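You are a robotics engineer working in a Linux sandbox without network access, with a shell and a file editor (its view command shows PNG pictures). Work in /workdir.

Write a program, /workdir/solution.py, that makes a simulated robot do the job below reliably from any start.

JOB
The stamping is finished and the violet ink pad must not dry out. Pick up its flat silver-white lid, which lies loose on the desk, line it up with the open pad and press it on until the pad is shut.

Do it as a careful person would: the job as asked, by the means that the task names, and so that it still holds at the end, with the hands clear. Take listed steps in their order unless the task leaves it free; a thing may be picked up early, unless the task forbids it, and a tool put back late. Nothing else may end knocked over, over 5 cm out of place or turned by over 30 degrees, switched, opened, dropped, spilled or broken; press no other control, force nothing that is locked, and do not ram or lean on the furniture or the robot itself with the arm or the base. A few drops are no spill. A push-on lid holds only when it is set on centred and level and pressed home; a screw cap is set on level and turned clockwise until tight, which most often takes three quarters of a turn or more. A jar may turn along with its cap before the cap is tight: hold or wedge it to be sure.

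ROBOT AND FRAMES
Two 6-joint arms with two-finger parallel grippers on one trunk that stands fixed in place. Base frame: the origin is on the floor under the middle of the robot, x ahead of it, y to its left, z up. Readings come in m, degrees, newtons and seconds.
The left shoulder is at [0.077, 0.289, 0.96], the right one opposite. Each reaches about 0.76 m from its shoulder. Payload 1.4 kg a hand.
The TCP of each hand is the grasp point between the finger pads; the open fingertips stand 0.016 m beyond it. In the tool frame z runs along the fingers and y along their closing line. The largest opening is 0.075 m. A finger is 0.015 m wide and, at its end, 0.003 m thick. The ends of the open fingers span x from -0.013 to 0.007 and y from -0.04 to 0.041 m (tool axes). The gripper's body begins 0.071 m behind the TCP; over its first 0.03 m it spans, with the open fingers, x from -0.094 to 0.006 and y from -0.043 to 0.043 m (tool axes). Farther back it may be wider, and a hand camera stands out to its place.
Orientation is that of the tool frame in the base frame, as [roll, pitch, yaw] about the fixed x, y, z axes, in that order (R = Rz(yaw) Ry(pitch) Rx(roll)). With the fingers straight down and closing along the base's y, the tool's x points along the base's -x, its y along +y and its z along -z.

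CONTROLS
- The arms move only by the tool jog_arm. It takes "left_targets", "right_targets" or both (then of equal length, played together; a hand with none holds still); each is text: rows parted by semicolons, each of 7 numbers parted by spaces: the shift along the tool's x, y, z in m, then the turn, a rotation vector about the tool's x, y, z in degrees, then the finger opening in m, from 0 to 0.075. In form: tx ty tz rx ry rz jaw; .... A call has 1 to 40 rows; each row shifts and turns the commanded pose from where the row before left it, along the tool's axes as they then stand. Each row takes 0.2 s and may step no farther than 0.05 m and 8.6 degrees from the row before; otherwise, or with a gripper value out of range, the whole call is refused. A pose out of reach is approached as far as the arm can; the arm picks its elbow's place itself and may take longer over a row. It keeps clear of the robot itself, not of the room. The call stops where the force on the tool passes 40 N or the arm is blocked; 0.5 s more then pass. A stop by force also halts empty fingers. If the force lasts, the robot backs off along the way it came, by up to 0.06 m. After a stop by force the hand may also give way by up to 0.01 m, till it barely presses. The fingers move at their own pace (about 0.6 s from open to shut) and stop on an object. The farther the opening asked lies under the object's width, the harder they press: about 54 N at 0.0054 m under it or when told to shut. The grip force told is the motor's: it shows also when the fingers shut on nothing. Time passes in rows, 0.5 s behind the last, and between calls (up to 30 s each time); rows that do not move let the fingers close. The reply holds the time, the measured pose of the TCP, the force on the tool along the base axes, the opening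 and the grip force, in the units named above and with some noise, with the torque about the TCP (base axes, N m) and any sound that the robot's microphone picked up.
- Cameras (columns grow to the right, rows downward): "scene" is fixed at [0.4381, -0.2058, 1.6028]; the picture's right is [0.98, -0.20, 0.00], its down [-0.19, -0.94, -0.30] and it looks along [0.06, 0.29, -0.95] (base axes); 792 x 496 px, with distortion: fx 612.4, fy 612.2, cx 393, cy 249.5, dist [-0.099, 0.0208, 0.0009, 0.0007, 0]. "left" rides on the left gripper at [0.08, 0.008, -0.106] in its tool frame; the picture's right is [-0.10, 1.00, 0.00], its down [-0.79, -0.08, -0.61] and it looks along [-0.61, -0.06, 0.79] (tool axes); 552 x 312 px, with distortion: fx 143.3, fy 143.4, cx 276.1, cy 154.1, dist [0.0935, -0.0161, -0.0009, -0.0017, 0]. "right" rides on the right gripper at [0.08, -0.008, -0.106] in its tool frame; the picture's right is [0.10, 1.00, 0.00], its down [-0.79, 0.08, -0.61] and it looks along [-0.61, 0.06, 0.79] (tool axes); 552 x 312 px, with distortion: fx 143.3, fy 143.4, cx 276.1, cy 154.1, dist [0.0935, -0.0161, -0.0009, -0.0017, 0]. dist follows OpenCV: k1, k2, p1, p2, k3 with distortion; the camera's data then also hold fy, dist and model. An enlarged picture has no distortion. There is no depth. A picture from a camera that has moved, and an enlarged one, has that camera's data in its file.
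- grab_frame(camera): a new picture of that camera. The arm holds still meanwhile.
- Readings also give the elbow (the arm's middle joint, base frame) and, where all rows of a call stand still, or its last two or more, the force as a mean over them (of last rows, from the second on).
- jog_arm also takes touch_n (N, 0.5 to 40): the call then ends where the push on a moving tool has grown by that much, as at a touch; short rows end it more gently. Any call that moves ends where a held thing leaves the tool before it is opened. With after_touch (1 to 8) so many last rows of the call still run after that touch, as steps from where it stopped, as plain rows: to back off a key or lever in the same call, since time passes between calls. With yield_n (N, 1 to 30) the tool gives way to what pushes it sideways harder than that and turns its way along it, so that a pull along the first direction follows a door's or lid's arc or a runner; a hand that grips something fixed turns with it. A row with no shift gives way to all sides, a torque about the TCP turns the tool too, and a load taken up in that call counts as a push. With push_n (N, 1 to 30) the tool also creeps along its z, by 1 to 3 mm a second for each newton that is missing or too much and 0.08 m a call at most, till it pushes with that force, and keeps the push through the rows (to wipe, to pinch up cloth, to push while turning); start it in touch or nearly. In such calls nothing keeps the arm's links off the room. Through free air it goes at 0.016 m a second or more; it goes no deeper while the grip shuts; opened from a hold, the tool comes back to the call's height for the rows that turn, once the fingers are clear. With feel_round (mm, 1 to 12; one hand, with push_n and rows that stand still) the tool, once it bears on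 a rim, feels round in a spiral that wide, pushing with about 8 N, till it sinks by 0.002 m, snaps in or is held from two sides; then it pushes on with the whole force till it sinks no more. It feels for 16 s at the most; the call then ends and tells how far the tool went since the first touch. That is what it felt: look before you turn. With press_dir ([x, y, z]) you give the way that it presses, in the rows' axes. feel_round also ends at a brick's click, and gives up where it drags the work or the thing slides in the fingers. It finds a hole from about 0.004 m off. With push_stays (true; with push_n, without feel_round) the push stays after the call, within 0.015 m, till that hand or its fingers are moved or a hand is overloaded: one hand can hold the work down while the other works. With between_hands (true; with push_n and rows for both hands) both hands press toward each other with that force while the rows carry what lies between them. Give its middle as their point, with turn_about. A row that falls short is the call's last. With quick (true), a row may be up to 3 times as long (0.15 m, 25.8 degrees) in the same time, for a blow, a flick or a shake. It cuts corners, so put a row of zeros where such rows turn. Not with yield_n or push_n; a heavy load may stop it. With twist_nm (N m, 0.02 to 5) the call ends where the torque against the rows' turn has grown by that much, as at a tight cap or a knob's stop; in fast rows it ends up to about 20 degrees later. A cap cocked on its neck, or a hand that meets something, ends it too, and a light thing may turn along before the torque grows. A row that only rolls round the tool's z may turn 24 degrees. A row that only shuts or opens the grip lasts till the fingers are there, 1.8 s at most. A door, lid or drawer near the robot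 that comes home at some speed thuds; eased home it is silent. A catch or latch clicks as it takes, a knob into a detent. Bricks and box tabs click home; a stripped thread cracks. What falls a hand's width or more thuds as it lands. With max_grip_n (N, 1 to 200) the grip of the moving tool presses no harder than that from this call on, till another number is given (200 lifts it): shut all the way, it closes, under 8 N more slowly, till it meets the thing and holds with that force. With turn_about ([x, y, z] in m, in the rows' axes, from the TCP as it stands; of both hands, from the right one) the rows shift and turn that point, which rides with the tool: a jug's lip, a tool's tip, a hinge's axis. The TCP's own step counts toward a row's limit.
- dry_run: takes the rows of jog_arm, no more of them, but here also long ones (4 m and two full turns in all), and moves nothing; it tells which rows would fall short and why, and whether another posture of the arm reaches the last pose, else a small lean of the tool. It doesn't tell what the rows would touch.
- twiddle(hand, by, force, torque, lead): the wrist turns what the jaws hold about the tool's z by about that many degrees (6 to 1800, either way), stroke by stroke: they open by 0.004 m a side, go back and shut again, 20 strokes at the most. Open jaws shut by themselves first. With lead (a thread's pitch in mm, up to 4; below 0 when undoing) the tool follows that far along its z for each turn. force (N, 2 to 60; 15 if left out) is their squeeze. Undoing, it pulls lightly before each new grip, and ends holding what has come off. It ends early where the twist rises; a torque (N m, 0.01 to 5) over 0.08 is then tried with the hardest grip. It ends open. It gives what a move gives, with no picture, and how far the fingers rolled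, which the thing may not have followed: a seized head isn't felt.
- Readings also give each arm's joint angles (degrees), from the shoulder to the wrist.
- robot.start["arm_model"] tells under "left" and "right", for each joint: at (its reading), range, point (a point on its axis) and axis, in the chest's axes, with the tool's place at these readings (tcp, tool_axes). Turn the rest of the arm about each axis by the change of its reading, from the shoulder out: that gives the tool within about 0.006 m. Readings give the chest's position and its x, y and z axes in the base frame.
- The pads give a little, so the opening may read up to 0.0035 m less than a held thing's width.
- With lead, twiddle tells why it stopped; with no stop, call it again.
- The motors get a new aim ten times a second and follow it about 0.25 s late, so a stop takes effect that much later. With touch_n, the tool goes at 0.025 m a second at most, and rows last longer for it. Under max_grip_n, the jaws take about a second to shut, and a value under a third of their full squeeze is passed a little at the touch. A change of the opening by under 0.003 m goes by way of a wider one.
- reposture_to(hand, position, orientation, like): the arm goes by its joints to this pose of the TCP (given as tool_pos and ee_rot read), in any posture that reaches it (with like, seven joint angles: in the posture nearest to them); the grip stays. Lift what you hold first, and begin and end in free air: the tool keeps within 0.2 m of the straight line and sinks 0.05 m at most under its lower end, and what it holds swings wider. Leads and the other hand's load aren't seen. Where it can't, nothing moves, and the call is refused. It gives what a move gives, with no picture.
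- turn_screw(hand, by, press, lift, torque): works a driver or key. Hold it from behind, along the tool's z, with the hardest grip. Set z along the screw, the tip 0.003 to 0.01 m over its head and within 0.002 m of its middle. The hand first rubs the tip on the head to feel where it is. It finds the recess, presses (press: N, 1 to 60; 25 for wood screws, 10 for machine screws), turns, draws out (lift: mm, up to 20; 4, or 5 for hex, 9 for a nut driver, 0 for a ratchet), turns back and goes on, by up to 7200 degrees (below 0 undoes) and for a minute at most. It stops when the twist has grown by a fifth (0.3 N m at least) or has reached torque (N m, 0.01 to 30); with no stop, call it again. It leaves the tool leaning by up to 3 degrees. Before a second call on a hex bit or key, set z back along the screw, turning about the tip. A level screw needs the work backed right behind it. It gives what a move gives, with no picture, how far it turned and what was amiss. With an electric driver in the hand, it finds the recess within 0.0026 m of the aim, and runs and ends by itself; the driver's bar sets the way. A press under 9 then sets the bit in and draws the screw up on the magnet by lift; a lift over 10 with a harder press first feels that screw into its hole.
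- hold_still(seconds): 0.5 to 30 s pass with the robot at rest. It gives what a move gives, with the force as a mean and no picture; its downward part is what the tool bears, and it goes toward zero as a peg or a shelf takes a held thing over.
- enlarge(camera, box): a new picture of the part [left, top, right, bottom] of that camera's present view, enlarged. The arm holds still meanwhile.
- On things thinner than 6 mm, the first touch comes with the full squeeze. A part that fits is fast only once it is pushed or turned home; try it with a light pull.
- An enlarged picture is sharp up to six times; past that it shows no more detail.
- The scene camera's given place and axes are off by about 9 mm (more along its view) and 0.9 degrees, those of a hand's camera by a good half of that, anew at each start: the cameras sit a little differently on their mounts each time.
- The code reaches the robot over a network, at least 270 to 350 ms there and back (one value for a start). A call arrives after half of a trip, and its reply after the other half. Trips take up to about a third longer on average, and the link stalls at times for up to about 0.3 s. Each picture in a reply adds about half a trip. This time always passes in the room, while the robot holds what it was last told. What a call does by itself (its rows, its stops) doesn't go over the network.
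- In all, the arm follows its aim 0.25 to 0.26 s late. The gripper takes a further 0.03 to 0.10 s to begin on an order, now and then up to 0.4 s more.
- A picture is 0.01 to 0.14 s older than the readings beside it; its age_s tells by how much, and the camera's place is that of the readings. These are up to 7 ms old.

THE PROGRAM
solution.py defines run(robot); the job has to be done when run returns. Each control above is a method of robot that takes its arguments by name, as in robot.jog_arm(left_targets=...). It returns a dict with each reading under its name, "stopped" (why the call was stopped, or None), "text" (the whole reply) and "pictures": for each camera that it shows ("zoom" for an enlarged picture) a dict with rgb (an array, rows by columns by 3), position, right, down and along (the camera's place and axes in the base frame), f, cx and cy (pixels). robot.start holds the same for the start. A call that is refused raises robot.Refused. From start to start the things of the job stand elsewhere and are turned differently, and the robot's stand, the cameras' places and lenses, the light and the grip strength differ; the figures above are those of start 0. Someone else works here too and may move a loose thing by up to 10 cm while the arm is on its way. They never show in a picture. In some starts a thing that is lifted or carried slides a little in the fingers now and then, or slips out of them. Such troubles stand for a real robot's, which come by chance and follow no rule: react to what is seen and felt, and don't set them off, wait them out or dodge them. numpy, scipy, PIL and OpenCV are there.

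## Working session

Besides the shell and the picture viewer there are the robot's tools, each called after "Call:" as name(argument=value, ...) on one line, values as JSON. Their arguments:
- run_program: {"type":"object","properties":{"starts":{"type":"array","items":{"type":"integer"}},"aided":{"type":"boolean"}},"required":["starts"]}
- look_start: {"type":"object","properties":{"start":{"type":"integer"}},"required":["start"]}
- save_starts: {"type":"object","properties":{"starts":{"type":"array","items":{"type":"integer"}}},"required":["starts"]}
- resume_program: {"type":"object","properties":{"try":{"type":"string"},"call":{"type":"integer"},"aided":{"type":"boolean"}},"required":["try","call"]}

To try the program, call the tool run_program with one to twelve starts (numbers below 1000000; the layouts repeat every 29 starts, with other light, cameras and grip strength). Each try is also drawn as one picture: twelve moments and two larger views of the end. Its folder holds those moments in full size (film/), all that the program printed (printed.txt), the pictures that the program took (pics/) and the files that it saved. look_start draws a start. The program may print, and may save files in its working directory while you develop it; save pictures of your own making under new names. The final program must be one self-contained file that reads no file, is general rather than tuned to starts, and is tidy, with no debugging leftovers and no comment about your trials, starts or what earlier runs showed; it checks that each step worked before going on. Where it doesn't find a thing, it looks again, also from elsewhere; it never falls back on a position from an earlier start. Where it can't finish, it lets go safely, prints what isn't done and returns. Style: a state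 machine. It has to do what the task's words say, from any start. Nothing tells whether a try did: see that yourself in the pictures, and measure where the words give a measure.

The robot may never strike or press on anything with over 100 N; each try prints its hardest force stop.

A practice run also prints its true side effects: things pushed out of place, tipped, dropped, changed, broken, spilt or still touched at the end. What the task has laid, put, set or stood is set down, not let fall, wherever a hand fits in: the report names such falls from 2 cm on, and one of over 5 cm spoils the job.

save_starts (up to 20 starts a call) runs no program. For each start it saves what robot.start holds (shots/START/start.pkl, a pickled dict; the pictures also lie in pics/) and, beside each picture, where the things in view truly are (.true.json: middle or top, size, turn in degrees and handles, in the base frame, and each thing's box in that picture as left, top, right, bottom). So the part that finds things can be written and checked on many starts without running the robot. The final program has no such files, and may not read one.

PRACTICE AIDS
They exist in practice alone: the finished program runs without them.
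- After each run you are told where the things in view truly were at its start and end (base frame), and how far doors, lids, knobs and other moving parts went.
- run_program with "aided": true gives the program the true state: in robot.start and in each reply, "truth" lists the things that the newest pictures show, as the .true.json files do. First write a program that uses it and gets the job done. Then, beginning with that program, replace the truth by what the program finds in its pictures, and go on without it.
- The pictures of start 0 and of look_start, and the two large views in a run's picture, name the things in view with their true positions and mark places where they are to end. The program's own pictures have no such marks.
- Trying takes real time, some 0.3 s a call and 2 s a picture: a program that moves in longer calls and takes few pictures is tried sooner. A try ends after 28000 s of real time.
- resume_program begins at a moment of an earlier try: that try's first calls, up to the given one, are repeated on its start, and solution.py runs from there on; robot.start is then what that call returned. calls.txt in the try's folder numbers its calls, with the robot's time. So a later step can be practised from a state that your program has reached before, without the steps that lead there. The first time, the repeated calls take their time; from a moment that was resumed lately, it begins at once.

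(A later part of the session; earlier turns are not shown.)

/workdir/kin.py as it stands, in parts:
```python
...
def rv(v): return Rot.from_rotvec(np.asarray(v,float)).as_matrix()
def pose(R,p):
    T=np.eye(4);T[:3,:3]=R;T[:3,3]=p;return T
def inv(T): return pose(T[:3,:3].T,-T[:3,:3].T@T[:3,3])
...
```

```bash
cd /workdir; ls runs/004_start3/pics | grep png | tr '\n' ' '; cat runs/004_start3/printed.txt | head -20; cat > tile.py <<'E'
import sys,cv2,numpy as np,os
def tile(files,out,cols=2,w=780):
    ims=[]
    for f in files:
        im=cv2.imread(f) if isinstance(f,str) else f
        h=int(w*0.63); s=min(w/im.shape[1],h/im.shape[0])
        im=cv2.resize(im,None,fx=s,fy=s,interpolation=cv2.INTER_AREA if s<1 else cv2.INTER_CUBIC)
        c=np.zeros((h,w,3),np.uint8); c[:im.shape[0],:im.shape[1]]=im[:h,:w]
        if isinstance(f,str): cv2.putText(c,f.replace('runs/','').replace('pics/','')[:-4],(5,18),0,0.55,(0,255,255),1)
        ims.append(c)
    while len(ims)%cols: ims.append(ims[0]*0)
    cv2.imwrite(out,np.vstack([np.hstack(ims[i:i+cols]) for i in range(0,len(ims),cols)]))
if __name__=='__main__': tile(sys.argv[4:],sys.argv[1],int(sys.argv[2]),int(sys.argv[3]))
E
Z=$(ls runs/004_start3/pics/*zoom.png); python3 tile.py mine/a.png 2 780 $(echo $Z | cut -d' ' -f1-6); python3 tile.py mine/b.png 2 780 $(echo $Z | cut -d' ' -f7-12); cat runs/004_start3/pics/*zoom.json | head -c 600
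```

```text
000_left.png 000_right.png 000_scene.png 003_left.png 005_zoom.png 007_left.png 008_zoom.png 011_left.png 012_zoom.png 014_left.png 015_zoom.png 018_left.png 019_zoom.png 021_left.png 022_zoom.png 026_left.png 027_zoom.png 029_left.png 031_zoom.png 033_left.png 034_zoom.png 037_left.png 038_zoom.png 040_left.png 041_zoom.png 044_left.png 045_zoom.png 048_right.png t 2.2 right err mm [ 0.8  1.5 -2.1] deg [-0.6002 -0.1995 -0.101 ] F [6.1, 0.5, 2.4] gap 0.0749 stop None [0.6, 2.6, 0.0, 97.8, 79.4, 90.6, 0.7]
t 4.9 left err mm [ 8.5 -3.   6.3] deg [-1.0999 -2.2999 -0.0221] F [-11.7, 6.1, -1.1] gap 0.0749 stop None [25.3, 66.1, 0.0, 30.5, 80.8, 90.0, 25.3]
t 7.6 left err mm [ 0.9 -0.8 -2.9] deg [ 0.0948  0.6999 -0.0664] F [6.3, -4.1, -1.0] gap 0.0749 stop None [30.3, 39.2, 0.0, 89.2, 34.8, 99.6, 28.8]
t 10.3 left err mm [-0.4  0.6 -4.5] deg [0.1525 1.1003 0.3271] F [3.8, -3.2, -1.8] gap 0.0749 stop None [35.5, 29.3, 0.0, 115.5, 2.1, 111.7, 29.2]
t 14.0 left err mm [ 0.1115 -0.8418  1.7   ] deg [ 0.0851 -0.7253  0.3164] F [-3.1, 0.3, 0.6] gap 0.0749 stop None [21.3, 26.8, 0.0, 119.2, -3.1, 72.5, -22.7]
t 17.1 left err mm [-0.4906  0.9558  2.6   ] deg [ 0.0605 -0.3411  0.3   ] F [-5.4, 0.8, 0.1] gap 0.0749 stop None [19.7, 38.9, 0.0, 92.3, 32.5, 64.5, -56.4]
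t 19.8 left err mm [ 2.7862 -1.5478  5.2   ] deg [ 0.1418 -0.4938  0.0858] F [-4.0, -0.7, 0.9] gap 0.0749 stop None [13.5, 39.0, 0.0, 96.8, 26.7, 49.0, -65.1]
t 25.0 left err mm [ 0.5 -0.4  3.4] deg [-0.493  -0.2987 -0.3881] F [-9.6, 6.1, -1.2] gap 0.0749 stop None [26.8, 50.0, 0.0, 56.6, 64.0, 94.1, 26.1]
t 26.9 left err mm [ 2.5  0.1 -2.9] deg [-0.0003 -0.4    -0.1   ] F [2.8, -2.9, 0.1] gap 0.0749 stop None [39.9, 50.3, 0.0, 62.9, 66.5, 90.3, 39.9]
t 29.8 left err mm [-0.3  1.8 -6. ] deg [ 0.5686  1.0985 -0.1002] F [6.5, -6.1, -1.4] gap 0.0749 stop None [47.8, 34.7, 0.0, 97.2, 35.5, 104.3, 46.1]
t 32.7 left err mm [-1.3  1.  -4.9] deg [ 0.5445  0.9976 -0.0547] F [1.3, -2.0, -2.0] gap 0.0749 stop None [55.9, 28.0, 0.0, 116.1, 11.8, 121.7, 48.8]
t 36.4 left err mm [-2.3885  1.0582 -3.9   ] deg [0.4353 0.5694 0.2724] F [-1.4, -0.5, -2.6] gap 0.0749 stop None [41.7, 20.1, 0.0, 131.8, -10.9, 84.8, -6.1]
t 39.5 left err mm [-0.4906  0.6558  1.9   ] deg [-0.1524 -0.2901 -0.0495] F [-4.4, 2.2, 0.6] gap 0.0749 stop None [37.0, 28.2, 0.0, 111.2, 17.4, 70.1, -39.0]
t 42.1 left err mm [-1.2138  0.4522 -4.7   ] deg [0.8488 0.589  0.2177] F [2.0, -2.6, -0.2] gap 0.0749 stop None [30.7, 27.4, 0.0, 121.1, 3.0, 56.1, -45.1]
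t 47.2 left err mm [0.1 0.8 2.6] deg [-0.3938  0.1007 -0.2691] F [-6.9, 6.2, -1.6] gap 0.0749 stop None [42.2, 40.1, 0.0, 73.8, 58.4, 96.3, 41.6]
Traceback (most recent call last):
{"position": [0.4036, 0.0863, 0.9534], "right": [0.0979, 0.9951, -0.0114], "down": [0.7677, -0.0682, 0.6372], "along": [0.6333, -0.0712, -0.7706], "f": 576.8, "cx": 268.0, "cy": 331.3, "age_s": 0.035}{"position": [0.3407, 0.0866, 0.8909], "right": [0.0931, 0.9952, 0.0301], "down": [0.5378, -0.0757, 0.8397], "along": [0.838, -0.062, -0.5422], "f": 577.1, "cx": 267.9, "cy": 249.8, "age_s": 0.044}{"position": [0.3096, 0.0876, 0.8379], "right": [0.0706, 0.9954, 0.0638], "down": [0.2301, -0.0784, 0.97], "along": [0.9706, -0.0538, -0.2345], "f": 577.1, "cx": 275.7, "cy": 249.8, "age_s": 0.034}{"posi
```

View /workdir/mine/a.png

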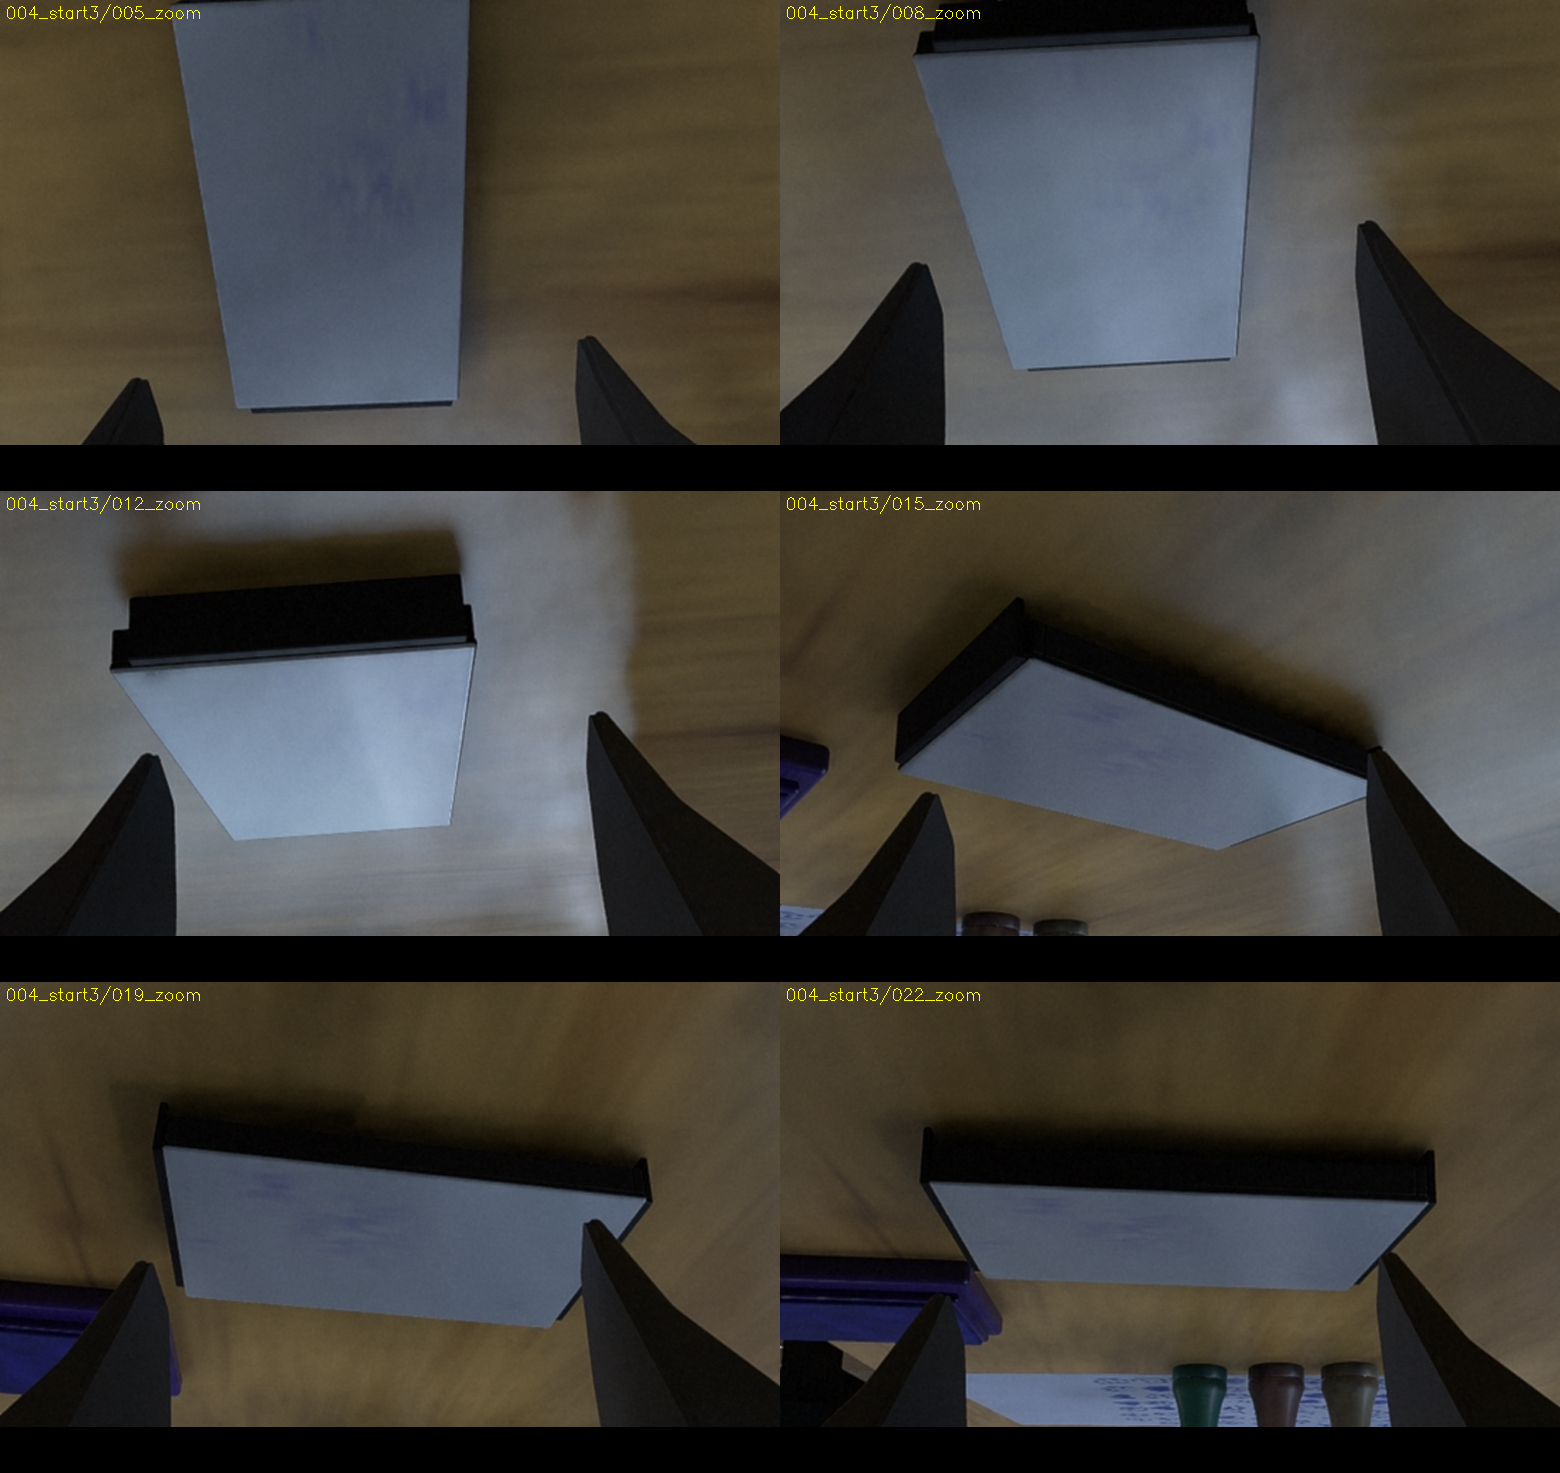

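View /workdir/mine/b.png

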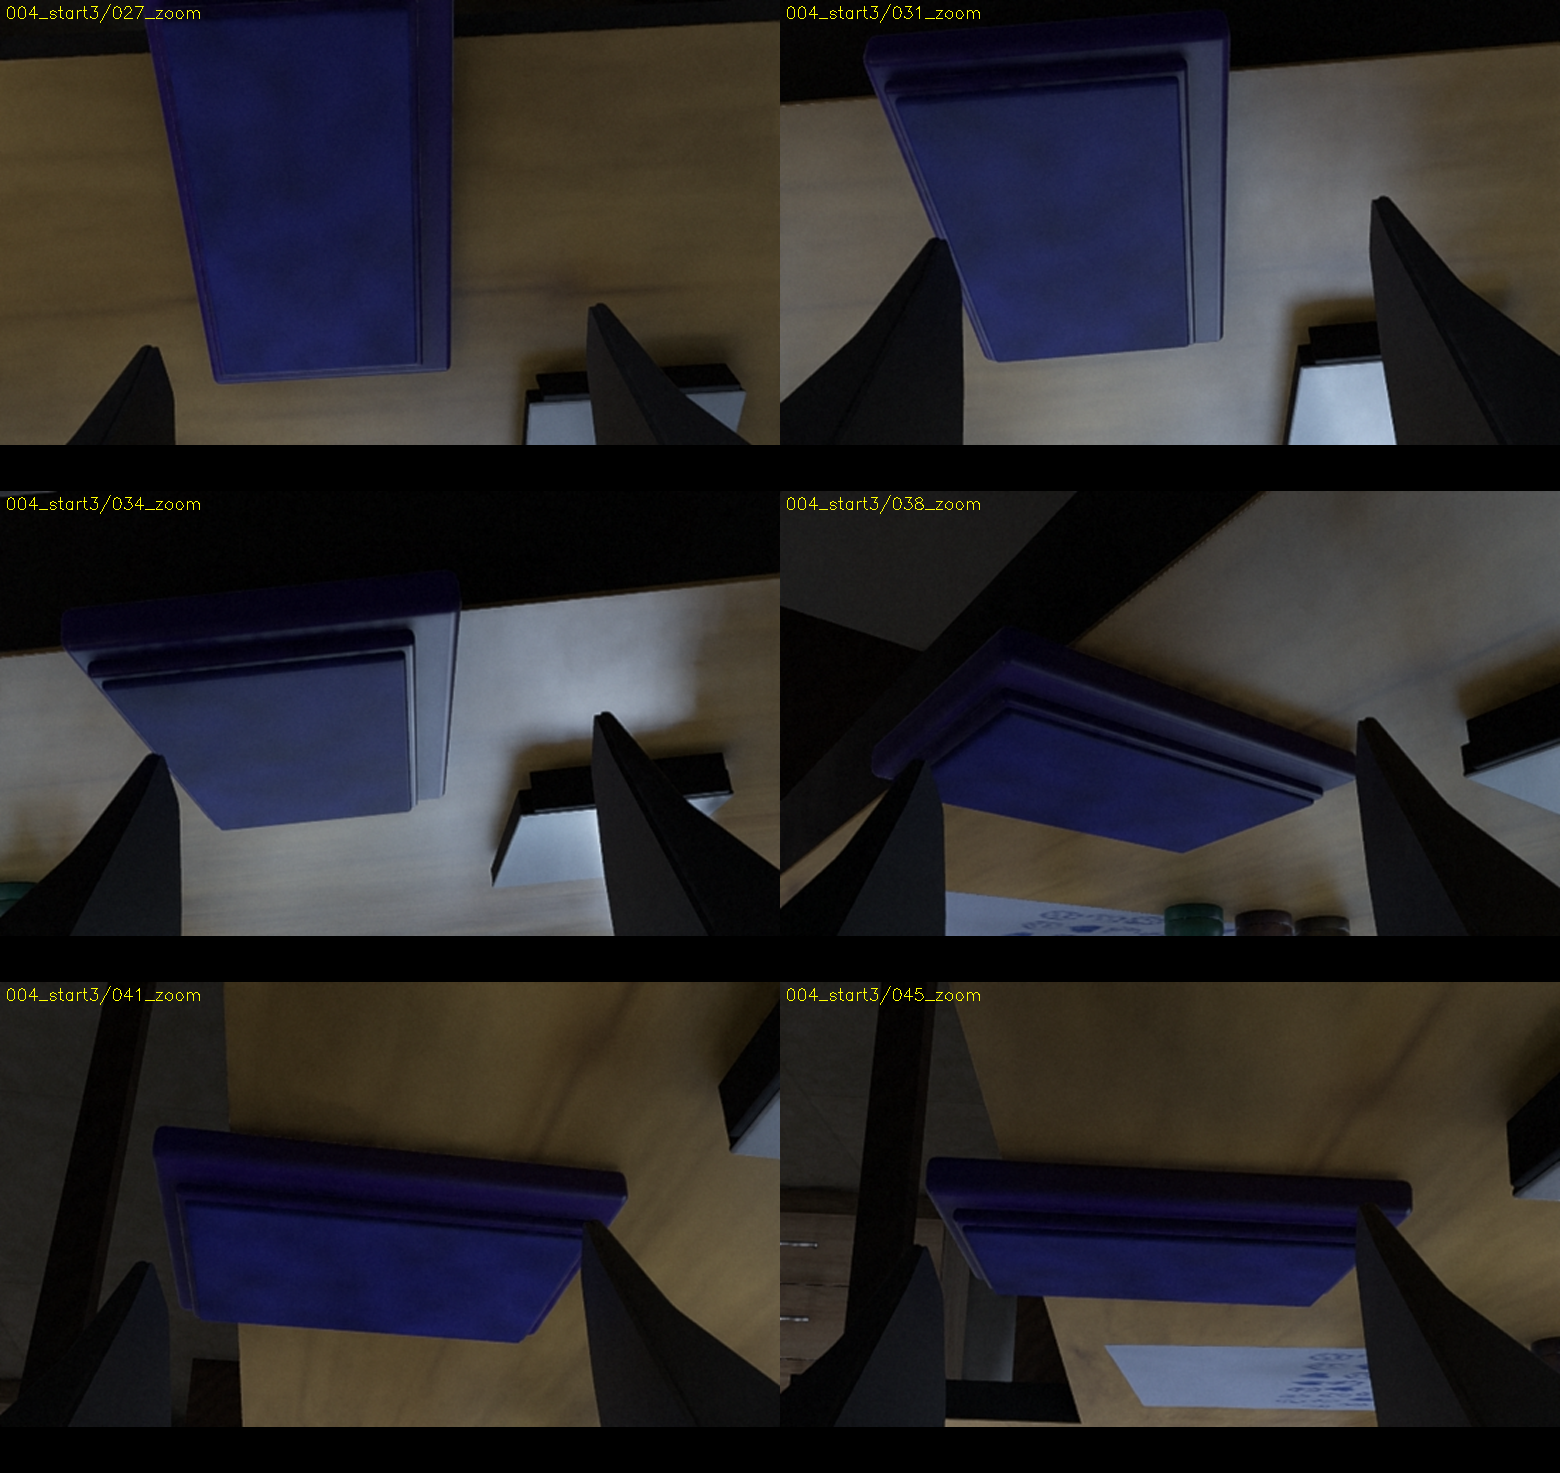

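```bash
cd /workdir; python3 - <<'E'
import json,cv2,numpy as np
from tile import tile
for s in [28,36]:
  for c in ['left','right','scene']:
    for t in json.load(open(f'shots/{s}/pics/000_{c}.true.json'))['things']:
        if 'red' in t['name'] or 'green' in t['name']: print(s,c,t)
def br(n):
    im=cv2.imread(f'runs/004_start3/pics/{n}_zoom.png')[::-1,::-1]
    return (255*(im/255.)**0.45).astype(np.uint8)
tile([br(n) for n in ['012','015','022','034','038','045']],'mine/a.png',2,900)
E
```

```text
28 left {'name': 'lid of the red ink pad', 'centre': [0.44, -0.78, 0.77], 'size': [0.06, 0.099, 0.012], 'yaw': -86.0, 'tilt': 0, 'foot_top_z': [0.764, 0.776]}
28 left {'name': 'red ink pad', 'centre': [0.44, -0.778, 0.766], 'size': [0.064, 0.095, 0.012], 'yaw': -86.0, 'tilt': 0, 'foot_top_z': [0.76, 0.772]}
28 right {'name': 'lid of the red ink pad', 'centre': [0.44, -0.78, 0.77], 'size': [0.06, 0.099, 0.012], 'yaw': -86.0, 'tilt': 0, 'foot_top_z': [0.764, 0.776], 'box': [116, 129, 165, 164]}
28 right {'name': 'red ink pad', 'centre': [0.44, -0.778, 0.766], 'size': [0.064, 0.095, 0.012], 'yaw': -86.0, 'tilt': 0, 'foot_top_z': [0.76, 0.772], 'box': [145, 130, 169, 161]}
28 scene {'name': 'lid of the red ink pad', 'centre': [0.44, -0.78, 0.77], 'size': [0.06, 0.099, 0.012], 'yaw': -86.0, 'tilt': 0, 'foot_top_z': [0.764, 0.776]}
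28 scene {'name': 'red ink pad', 'centre': [0.44, -0.778, 0.766], 'size': [0.064, 0.095, 0.012], 'yaw': -86.0, 'tilt': 0, 'foot_top_z': [0.76, 0.772]}
36 left {'name': 'lid of the red ink pad', 'centre': [0.44, -0.78, 0.77], 'size': [0.06, 0.099, 0.012], 'yaw': -86.0, 'tilt': 0, 'foot_top_z': [0.764, 0.776]}
36 left {'name': 'red ink pad', 'centre': [0.44, -0.778, 0.766], 'size': [0.064, 0.095, 0.012], 'yaw': -86.0, 'tilt': 0, 'foot_top_z': [0.76, 0.772]}
36 left {'name': 'lid of the green ink pad', 'centre': [0.435, -0.9, 0.77], 'size': [0.06, 0.099, 0.012], 'yaw': -93.0, 'tilt': 0, 'foot_top_z': [0.764, 0.776]}
36 left {'name': 'green ink pad', 'centre': [0.435, -0.898, 0.766], 'size': [0.064, 0.095, 0.012], 'yaw': -93.0, 'tilt': 0, 'foot_top_z': [0.76, 0.772]}
36 right {'name': 'lid of the red ink pad', 'centre': [0.44, -0.78, 0.77], 'size': [0.06, 0.099, 0.012], 'yaw': -86.0, 'tilt': 0, 'foot_top_z': [0.764, 0.776], 'box': [83, 94, 154, 150]}
36 right {'name': 'red ink pad', 'centre': [0.44, -0.778, 0.766], 'size': [0.064, 0.095, 0.012], 'yaw': -86.0, 'tilt': 0, 'foot_top_z': [0.76, 0.772], 'box': [129, 100, 158, 147]}
36 right {'name': 'lid of the green ink pad', 'centre': [0.435, -0.9, 0.77], 'size': [0.06, 0.099, 0.012], 'yaw': -93.0, 'tilt': 0, 'foot_top_z': [0.764, 0.776], 'box': [-12, 73, 78, 140]}
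36 right {'name': 'green ink pad', 'centre': [0.435, -0.898, 0.766], 'size': [0.064, 0.095, 0.012], 'yaw': -93.0, 'tilt': 0, 'foot_top_z': [0.76, 0.772], 'box': [40, 83, 84, 136]}
36 scene {'name': 'lid of the red ink pad', 'centre': [0.44, -0.78, 0.77], 'size': [0.06, 0.099, 0.012], 'yaw': -86.0, 'tilt': 0, 'foot_top_z': [0.764, 0.776]}
36 scene {'name': 'red ink pad', 'centre': [0.44, -0.778, 0.766], 'size': [0.064, 0.095, 0.012], 'yaw': -86.0, 'tilt': 0, 'foot_top_z': [0.76, 0.772]}
36 scene {'name': 'lid of the green ink pad', 'centre': [0.435, -0.9, 0.77], 'size': [0.06, 0.099, 0.012], 'yaw': -93.0, 'tilt': 0, 'foot_top_z': [0.764, 0.776]}
36 scene {'name': 'green ink pad', 'centre': [0.435, -0.898, 0.766], 'size': [0.064, 0.095, 0.012], 'yaw': -93.0, 'tilt': 0, 'foot_top_z': [0.76, 0.772]}
```

View /workdir/mine/a.png

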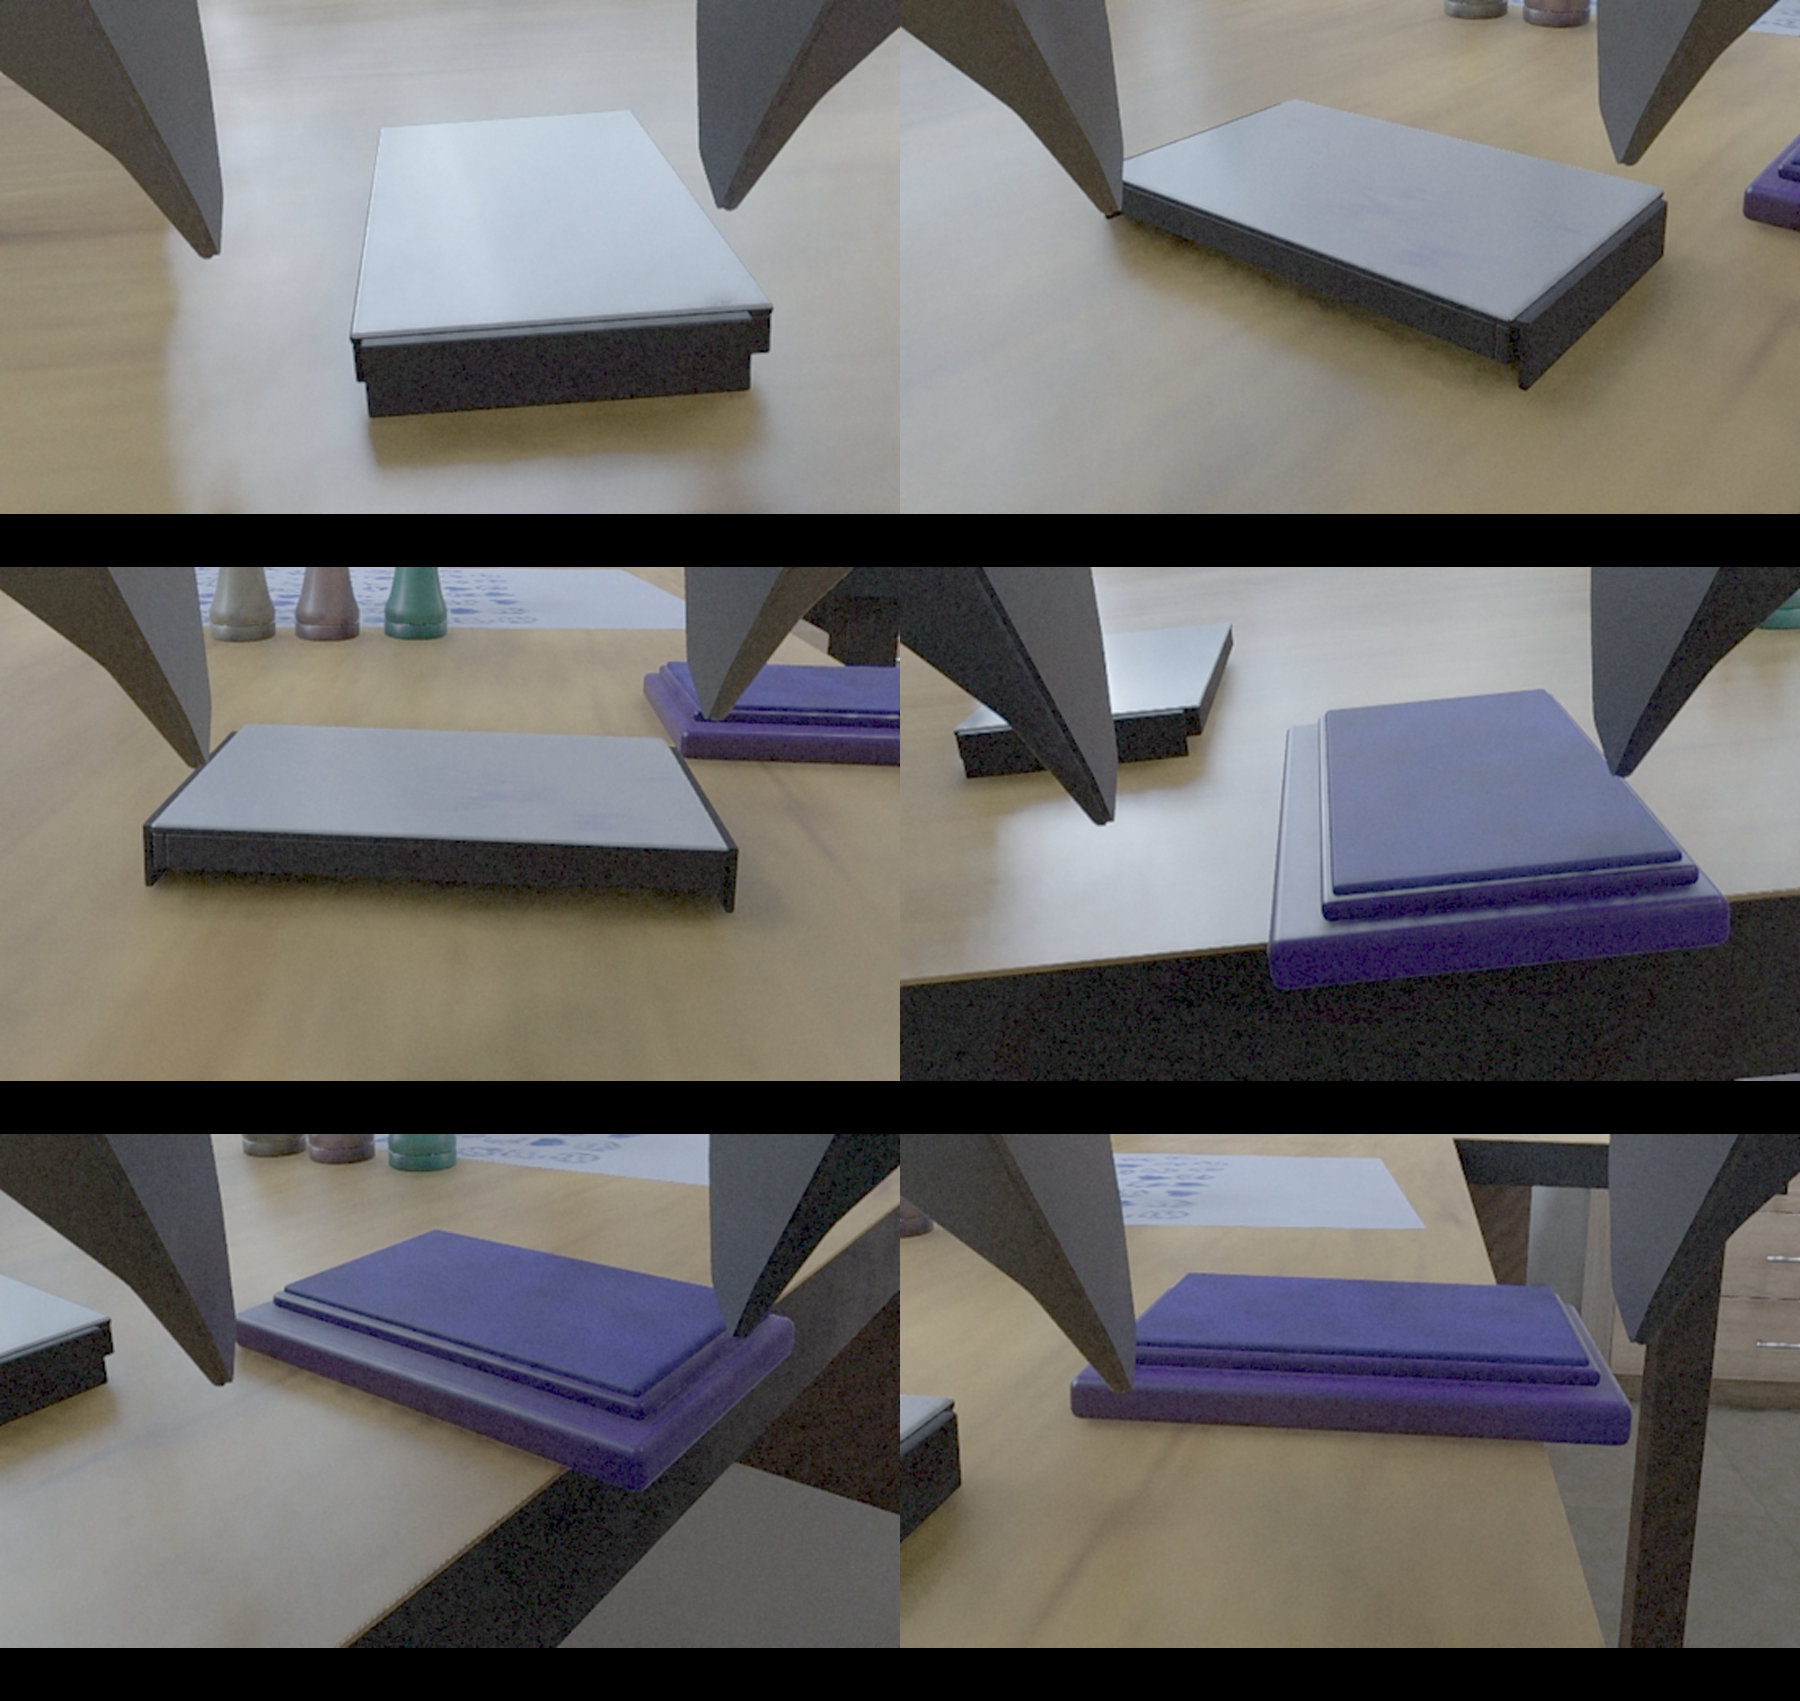

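```bash
cd /workdir; cat > calib.py <<'E'
import json,cv2,numpy as np
from kin import *
from scipy.optimize import least_squares
from scipy.ndimage import map_coordinates
np.set_printoptions(precision=3,suppress=True,linewidth=150)
def load(f):
    p=json.load(open(f+'.json'));p['rgb']=cv2.imread(f+'.png')[:,:,::-1];return p
def feat(p):
    a=cv2.GaussianBlur(p['rgb'].astype(np.float32),(0,0),0.8); return np.sqrt(a+4)
def proj(p,X): return np.c_[p['cx']+p['f']*X[:,0]/X[:,2],p['cy']+p['f']*X[:,1]/X[:,2]]
def padboxes(d):
    return [((0,0,d['hb']/2),(32,47.5,d['hb']/2),d['rb']),((d['ox'],d['oy'],d['hr']-4),(d['wr'],d['lr'],4),d['rr']),((d['oxi'],d['oy'],d['hi']-4),(d['wi'],d['li'],4),d['ri'])]
def lidboxes(d):
    return [((0,0,12-d['tp']/2),(d['wp'],d['lp'],d['tp']/2),0),((0,0,(d['zs']+12-d['tp'])/2),(d['ws'],d['ls'],(12-d['tp']-d['zs'])/2),0)]+[((d['oe'],s*(49.5-1),(d['he']+d['ze'])/2),(d['we'],1,(d['he']-d['ze'])/2),0) for s in (1,-1)]
def samples(boxes,T,n=24):
    eye=inv(T)[:3,3]*1e3;P=[];D=[];ok=[];ids=[]
    for bi,(c,h,r) in enumerate(boxes):
        c=np.array(c,float);h=np.array(h,float)
        for a in range(3):
            b,e=(a+1)%3,(a+2)%3
            for sb in(-1,1):
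                for se in(-1,1):
                    m=n if a<2 else 4
                    X=np.tile(c,(m,1));X[:,a]+=np.linspace(-1,1,m)*max(h[a]-r-0.8,0.1);X[:,b]+=sb*(h[b]-r);X[:,e]+=se*(h[e]-r)
                    v=eye-X;fb=v[:,b]*sb>0;fe=v[:,e]*se>0
                    N=np.zeros((m,3));N[:,b]=sb;N[:,e]=se
                    S=np.cross(np.eye(3)[a],v);S*=np.sign((S*N).sum(1))[:,None]
                    N=np.where((fb&fe)[:,None],N,S);N/=np.linalg.norm(N,axis=1)[:,None]
                    P.append(X+r*N);D.append(np.tile(np.eye(3)[a],(m,1)));ok.append((fb|fe)&((a<2)|(fb^fe)));ids+= [(bi,a,sb,se,int(x)) for x in fb&fe]
    P=np.vstack(P);D=np.vstack(D);ok=np.concatenate(ok);ids=np.array(ids)
    for bi,(c,h,r) in enumerate(boxes):
        v=eye-P;hh=np.array(h)-0.3*r-0.05
        t1=(np.array(c)-hh-P)/v;t2=(np.array(c)+hh-P)/v
        hit=(np.minimum(t1,t2).max(1)<np.maximum(t1,t2).min(1))&(np.maximum(t1,t2).min(1)>0)
        ok&=~hit|(ids[:,0]==bi)
    return P*1e-3,D,ok,ids
def app(T,X): return X@T[:3,:3].T+T[:3,3]
def measure(p,boxes,T,R):
    P,D,ok,ids=samples(boxes,T);u=proj(p,app(T,P));t=proj(p,app(T,P+1e-4*D))-u;t/=np.linalg.norm(t,axis=1)[:,None];n=np.c_[-t[:,1],t[:,0]]
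    s=np.arange(-R-1,R+1.01,0.25);g=u[:,None,None]+s[None,:,None,None]*n[:,None,None]+np.arange(-3,4)[None,None,:,None]*t[:,None,None]
    pr=np.stack([map_coordinates(p['F'][:,:,c],[g[...,1],g[...,0]],order=1).mean(2) for c in range(3)],-1)
    G=np.linalg.norm(pr[:,4:]-pr[:,:-4],axis=2);s=s[2:-2]
    k=(G*np.exp(-0.5*(s/R)**2)).argmax(1);H,W=p['F'].shape[:2]
    gg=G[np.arange(len(k)),k]
    ok&=(k>0)&(k<len(s)-1)&(gg>0.2)&(u[:,0]>6)&(u[:,1]>6)&(u[:,0]<W-6)&(u[:,1]<H-6)
    return ok,u+s[k][:,None]*n,n,np.minimum(gg,0.8)/0.8,ids,u
def upd(T,x): return T@pose(rv(x[3:]*1e-2),x[:3]*1e-3)
R_='runs/004_start3/pics/'
def pick(pts,col,row): return np.array([[551-(x-900*col)/900*552,311-(y-567*row)/900*552] for x,y in pts])
def pick2(pts,col,row): return np.array([[(x-780*col)/780*552,(y-491*row)/780*552] for x,y in pts])
L=np.array([[-30,-47.5,12],[30,-47.5,12],[30,47.5,12],[-30,47.5,12]])*1e-3
I=np.array([[-23,-40.5,12],[27,-40.5,12],[27,40.5,12],[-23,40.5,12]])*1e-3
lid={'012':pick([(351,334),(772,304),(630,110),(381,128)],0,0),'015':pick([(1514,322),(1663,190),(1295,99),(1105,169)],1,0),'022':pick([(728,848),(668,746),(243,724),(152,824)],0,1),
'008':pick2([(1259,37),(914,56),(1015,369),(1238,355)],1,0),'019':pick2([(163,1147),(187,1295),(551,1328),(648,1198)],0,2)}
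pad={'034':pick([(1335,886),(1682,850),(1545,688),(1327,712)],1,1),'038':pick([(638,1392),(765,1293),(435,1231),(283,1285)],0,2),'045':pick([(1588,1358),(1552,1288),(1190,1273),(1122,1341)],1,2),
'031':pick2([(1178,85),(897,103),(995,360),(1188,344)],1,0),'041':pick2([(187,1205),(201,1319),(519,1341),(590,1238)],0,2)}
def init(d,M):
    out=[]
    for k,u in d.items():
        p=load(R_+k+'_zoom');p['F']=feat(p);K=np.array([[p['f'],0,p['cx']],[0,p['f'],p['cy']],[0,0,1]])
        _,r,t=cv2.solvePnP(M,u,K,None,flags=cv2.SOLVEPNP_SQPNP);out.append([p,pose(rv(r.ravel()),t.ravel())])
    return out
def bundle(V,mk,d,free,name):
    for R in [5,4,3,2,2,1.5,1.5]:
        Ms=[measure(p,mk(d),T,R) for p,T in V]
        def res(x):
            dd=dict(d);dd.update({k:d[k]+x[6*len(V)+i] for i,k in enumerate(free)});o=[]
            for i,((p,T),(ok,m,n,w,_,_)) in enumerate(zip(V,Ms)):
                T2=upd(T,x[6*i:6*i+6]);P=samples(mk(dd),T)[0]
                o.append((((proj(p,app(T2,P))-m)*n).sum(1)*w)[ok])
            return np.concatenate(o+[x[6*len(V):]*0.5])
        s=least_squares(res,np.zeros(6*len(V)+len(free)),loss='cauchy',f_scale=R/3,max_nfev=8)
        for i in range(len(V)): V[i][1]=upd(V[i][1],s.x[6*i:6*i+6])
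        d.update({k:d[k]+s.x[6*len(V)+i] for i,k in enumerate(free)})
        print(R,np.median(abs(s.fun)).round(3),{k:round(float(v),2) for k,v in d.items()})
    ims=[]
    for p,T in V:
        im=cv2.resize((255*(p['rgb'][:,:,::-1]/255.)**0.45).astype(np.uint8),None,fx=2,fy=2,interpolation=cv2.INTER_CUBIC)
        P,D,ok,ids=samples(mk(d),T)
        for u in proj(p,app(T,P))[ok]: cv2.circle(im,tuple(np.round((u*2+0.5)*16).astype(int)),16,(0,0,255),-1,cv2.LINE_AA,4)
        ims.append(im[::-1,::-1])
        C=pose(np.c_[p['right'],p['down'],p['along']],p['position']);W=C@T
        print(W[:3,3],Rot.from_matrix(W[:3,:3]).as_euler('xyz',degrees=True))
    from tile import tile; tile(ims[:4],name,2,1000)
if __name__=='__main__':
    d=dict(tp=0.8,wp=30,lp=47.5,ws=30,ls=47.4,zs=4,oe=0,he=11,ze=0,we=28)
    bundle(init(lid,L),lidboxes,d,['tp','wp','lp','zs','oe','he','we','ze'],'mine/a.png')
    d=dict(hb=7.5,rb=1.2,ox=2,oy=0,hr=10.5,wr=27,lr=42.5,rr=0.7,oxi=2,hi=12,wi=25.5,li=41,ri=0.5)
    bundle(init(pad,I),padboxes,d,list(d),'mine/b.png')
E
time python3 calib.py
```

```text
5 0.483 {'tp': 0.42, 'wp': 30.09, 'lp': 47.82, 'ws': 30.0, 'ls': 47.4, 'zs': 3.87, 'oe': -0.92, 'he': 11.16, 'ze': 0.42, 'we': 27.59}
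4 0.381 {'tp': 0.19, 'wp': 30.06, 'lp': 47.97, 'ws': 30.0, 'ls': 47.4, 'zs': 4.4, 'oe': -0.84, 'he': 11.15, 'ze': 0.49, 'we': 27.53}
3 0.334 {'tp': 0.16, 'wp': 30.04, 'lp': 47.94, 'ws': 30.0, 'ls': 47.4, 'zs': 4.62, 'oe': -0.97, 'he': 11.23, 'ze': 0.67, 'we': 27.6}
2 0.251 {'tp': 0.15, 'wp': 30.05, 'lp': 47.82, 'ws': 30.0, 'ls': 47.4, 'zs': 4.67, 'oe': -1.06, 'he': 11.34, 'ze': 0.71, 'we': 27.54}
2 0.257 {'tp': 0.15, 'wp': 30.06, 'lp': 47.77, 'ws': 30.0, 'ls': 47.4, 'zs': 4.68, 'oe': -1.14, 'he': 11.4, 'ze': 0.75, 'we': 27.51}
1.5 0.221 {'tp': 0.14, 'wp': 30.06, 'lp': 47.76, 'ws': 30.0, 'ls': 47.4, 'zs': 4.68, 'oe': -1.15, 'he': 11.44, 'ze': 0.75, 'we': 27.49}
1.5 0.228 {'tp': 0.13, 'wp': 30.07, 'lp': 47.76, 'ws': 30.0, 'ls': 47.4, 'zs': 4.68, 'oe': -1.17, 'he': 11.45, 'ze': 0.76, 'we': 27.48}
[0.479 0.065 0.766] [  3.943  -0.349 -92.813]
[0.481 0.069 0.766] [  4.68   -0.454 -92.768]
[0.481 0.073 0.761] [  5.119  -0.017 -92.97 ]
[0.478 0.066 0.759] [  2.94   -0.847 -93.508]
[0.481 0.07  0.762] [  4.591  -1.385 -93.091]
5 0.55 {'hb': 6.68, 'rb': 0.75, 'ox': 2.54, 'oy': 1.09, 'hr': 9.79, 'wr': 26.88, 'lr': 43.4, 'rr': 0.14, 'oxi': 2.83, 'hi': 11.69, 'wi': 26.01, 'li': 43.26, 'ri': 3.04}
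4 0.375 {'hb': 7.37, 'rb': 1.96, 'ox': 2.75, 'oy': 1.35, 'hr': 10.37, 'wr': 26.76, 'lr': 43.33, 'rr': 0.68, 'oxi': 3.71, 'hi': 13.47, 'wi': 27.56, 'li': 45.2, 'ri': 9.24}
3 0.324 {'hb': 7.4, 'rb': 2.04, 'ox': 2.69, 'oy': 1.36, 'hr': 10.22, 'wr': 26.6, 'lr': 43.02, 'rr': -0.28, 'oxi': 3.94, 'hi': 13.17, 'wi': 27.48, 'li': 44.95, 'ri': 8.12}
2 0.217 {'hb': 7.52, 'rb': 2.29, 'ox': 2.61, 'oy': 1.36, 'hr': 10.08, 'wr': 26.4, 'lr': 42.74, 'rr': -1.15, 'oxi': 4.02, 'hi': 13.39, 'wi': 27.47, 'li': 45.05, 'ri': 8.61}
2 0.226 {'hb': 7.61, 'rb': 2.51, 'ox': 2.53, 'oy': 1.35, 'hr': 9.97, 'wr': 26.22, 'lr': 42.48, 'rr': -1.77, 'oxi': 4.07, 'hi': 13.53, 'wi': 27.46, 'li': 45.07, 'ri': 8.93}
1.5 0.18 {'hb': 7.75, 'rb': 2.79, 'ox': 2.48, 'oy': 1.3, 'hr': 9.95, 'wr': 26.06, 'lr': 42.29, 'rr': -2.17, 'oxi': 4.13, 'hi': 13.69, 'wi': 27.44, 'li': 45.03, 'ri': 9.3}
1.5 0.173 {'hb': 7.9, 'rb': 3.09, 'ox': 2.47, 'oy': 1.29, 'hr': 9.96, 'wr': 25.96, 'lr': 42.15, 'rr': -2.32, 'oxi': 4.23, 'hi': 13.87, 'wi': 27.47, 'li': 45.02, 'ri': 9.9}
[ 0.367 -0.022  0.767] [  1.667  -1.386 -92.766]
[ 0.372 -0.017  0.77 ] [  3.936  -1.645 -92.688]
[ 0.374 -0.013  0.767] [  4.581  -1.492 -93.012]
[ 0.369 -0.022  0.765] [  2.123  -2.145 -93.583]
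[ 0.375 -0.016  0.766] [  4.124  -2.483 -92.828]
real	2m5.714s
user	2m2.631s
sys	0m0.622s
```

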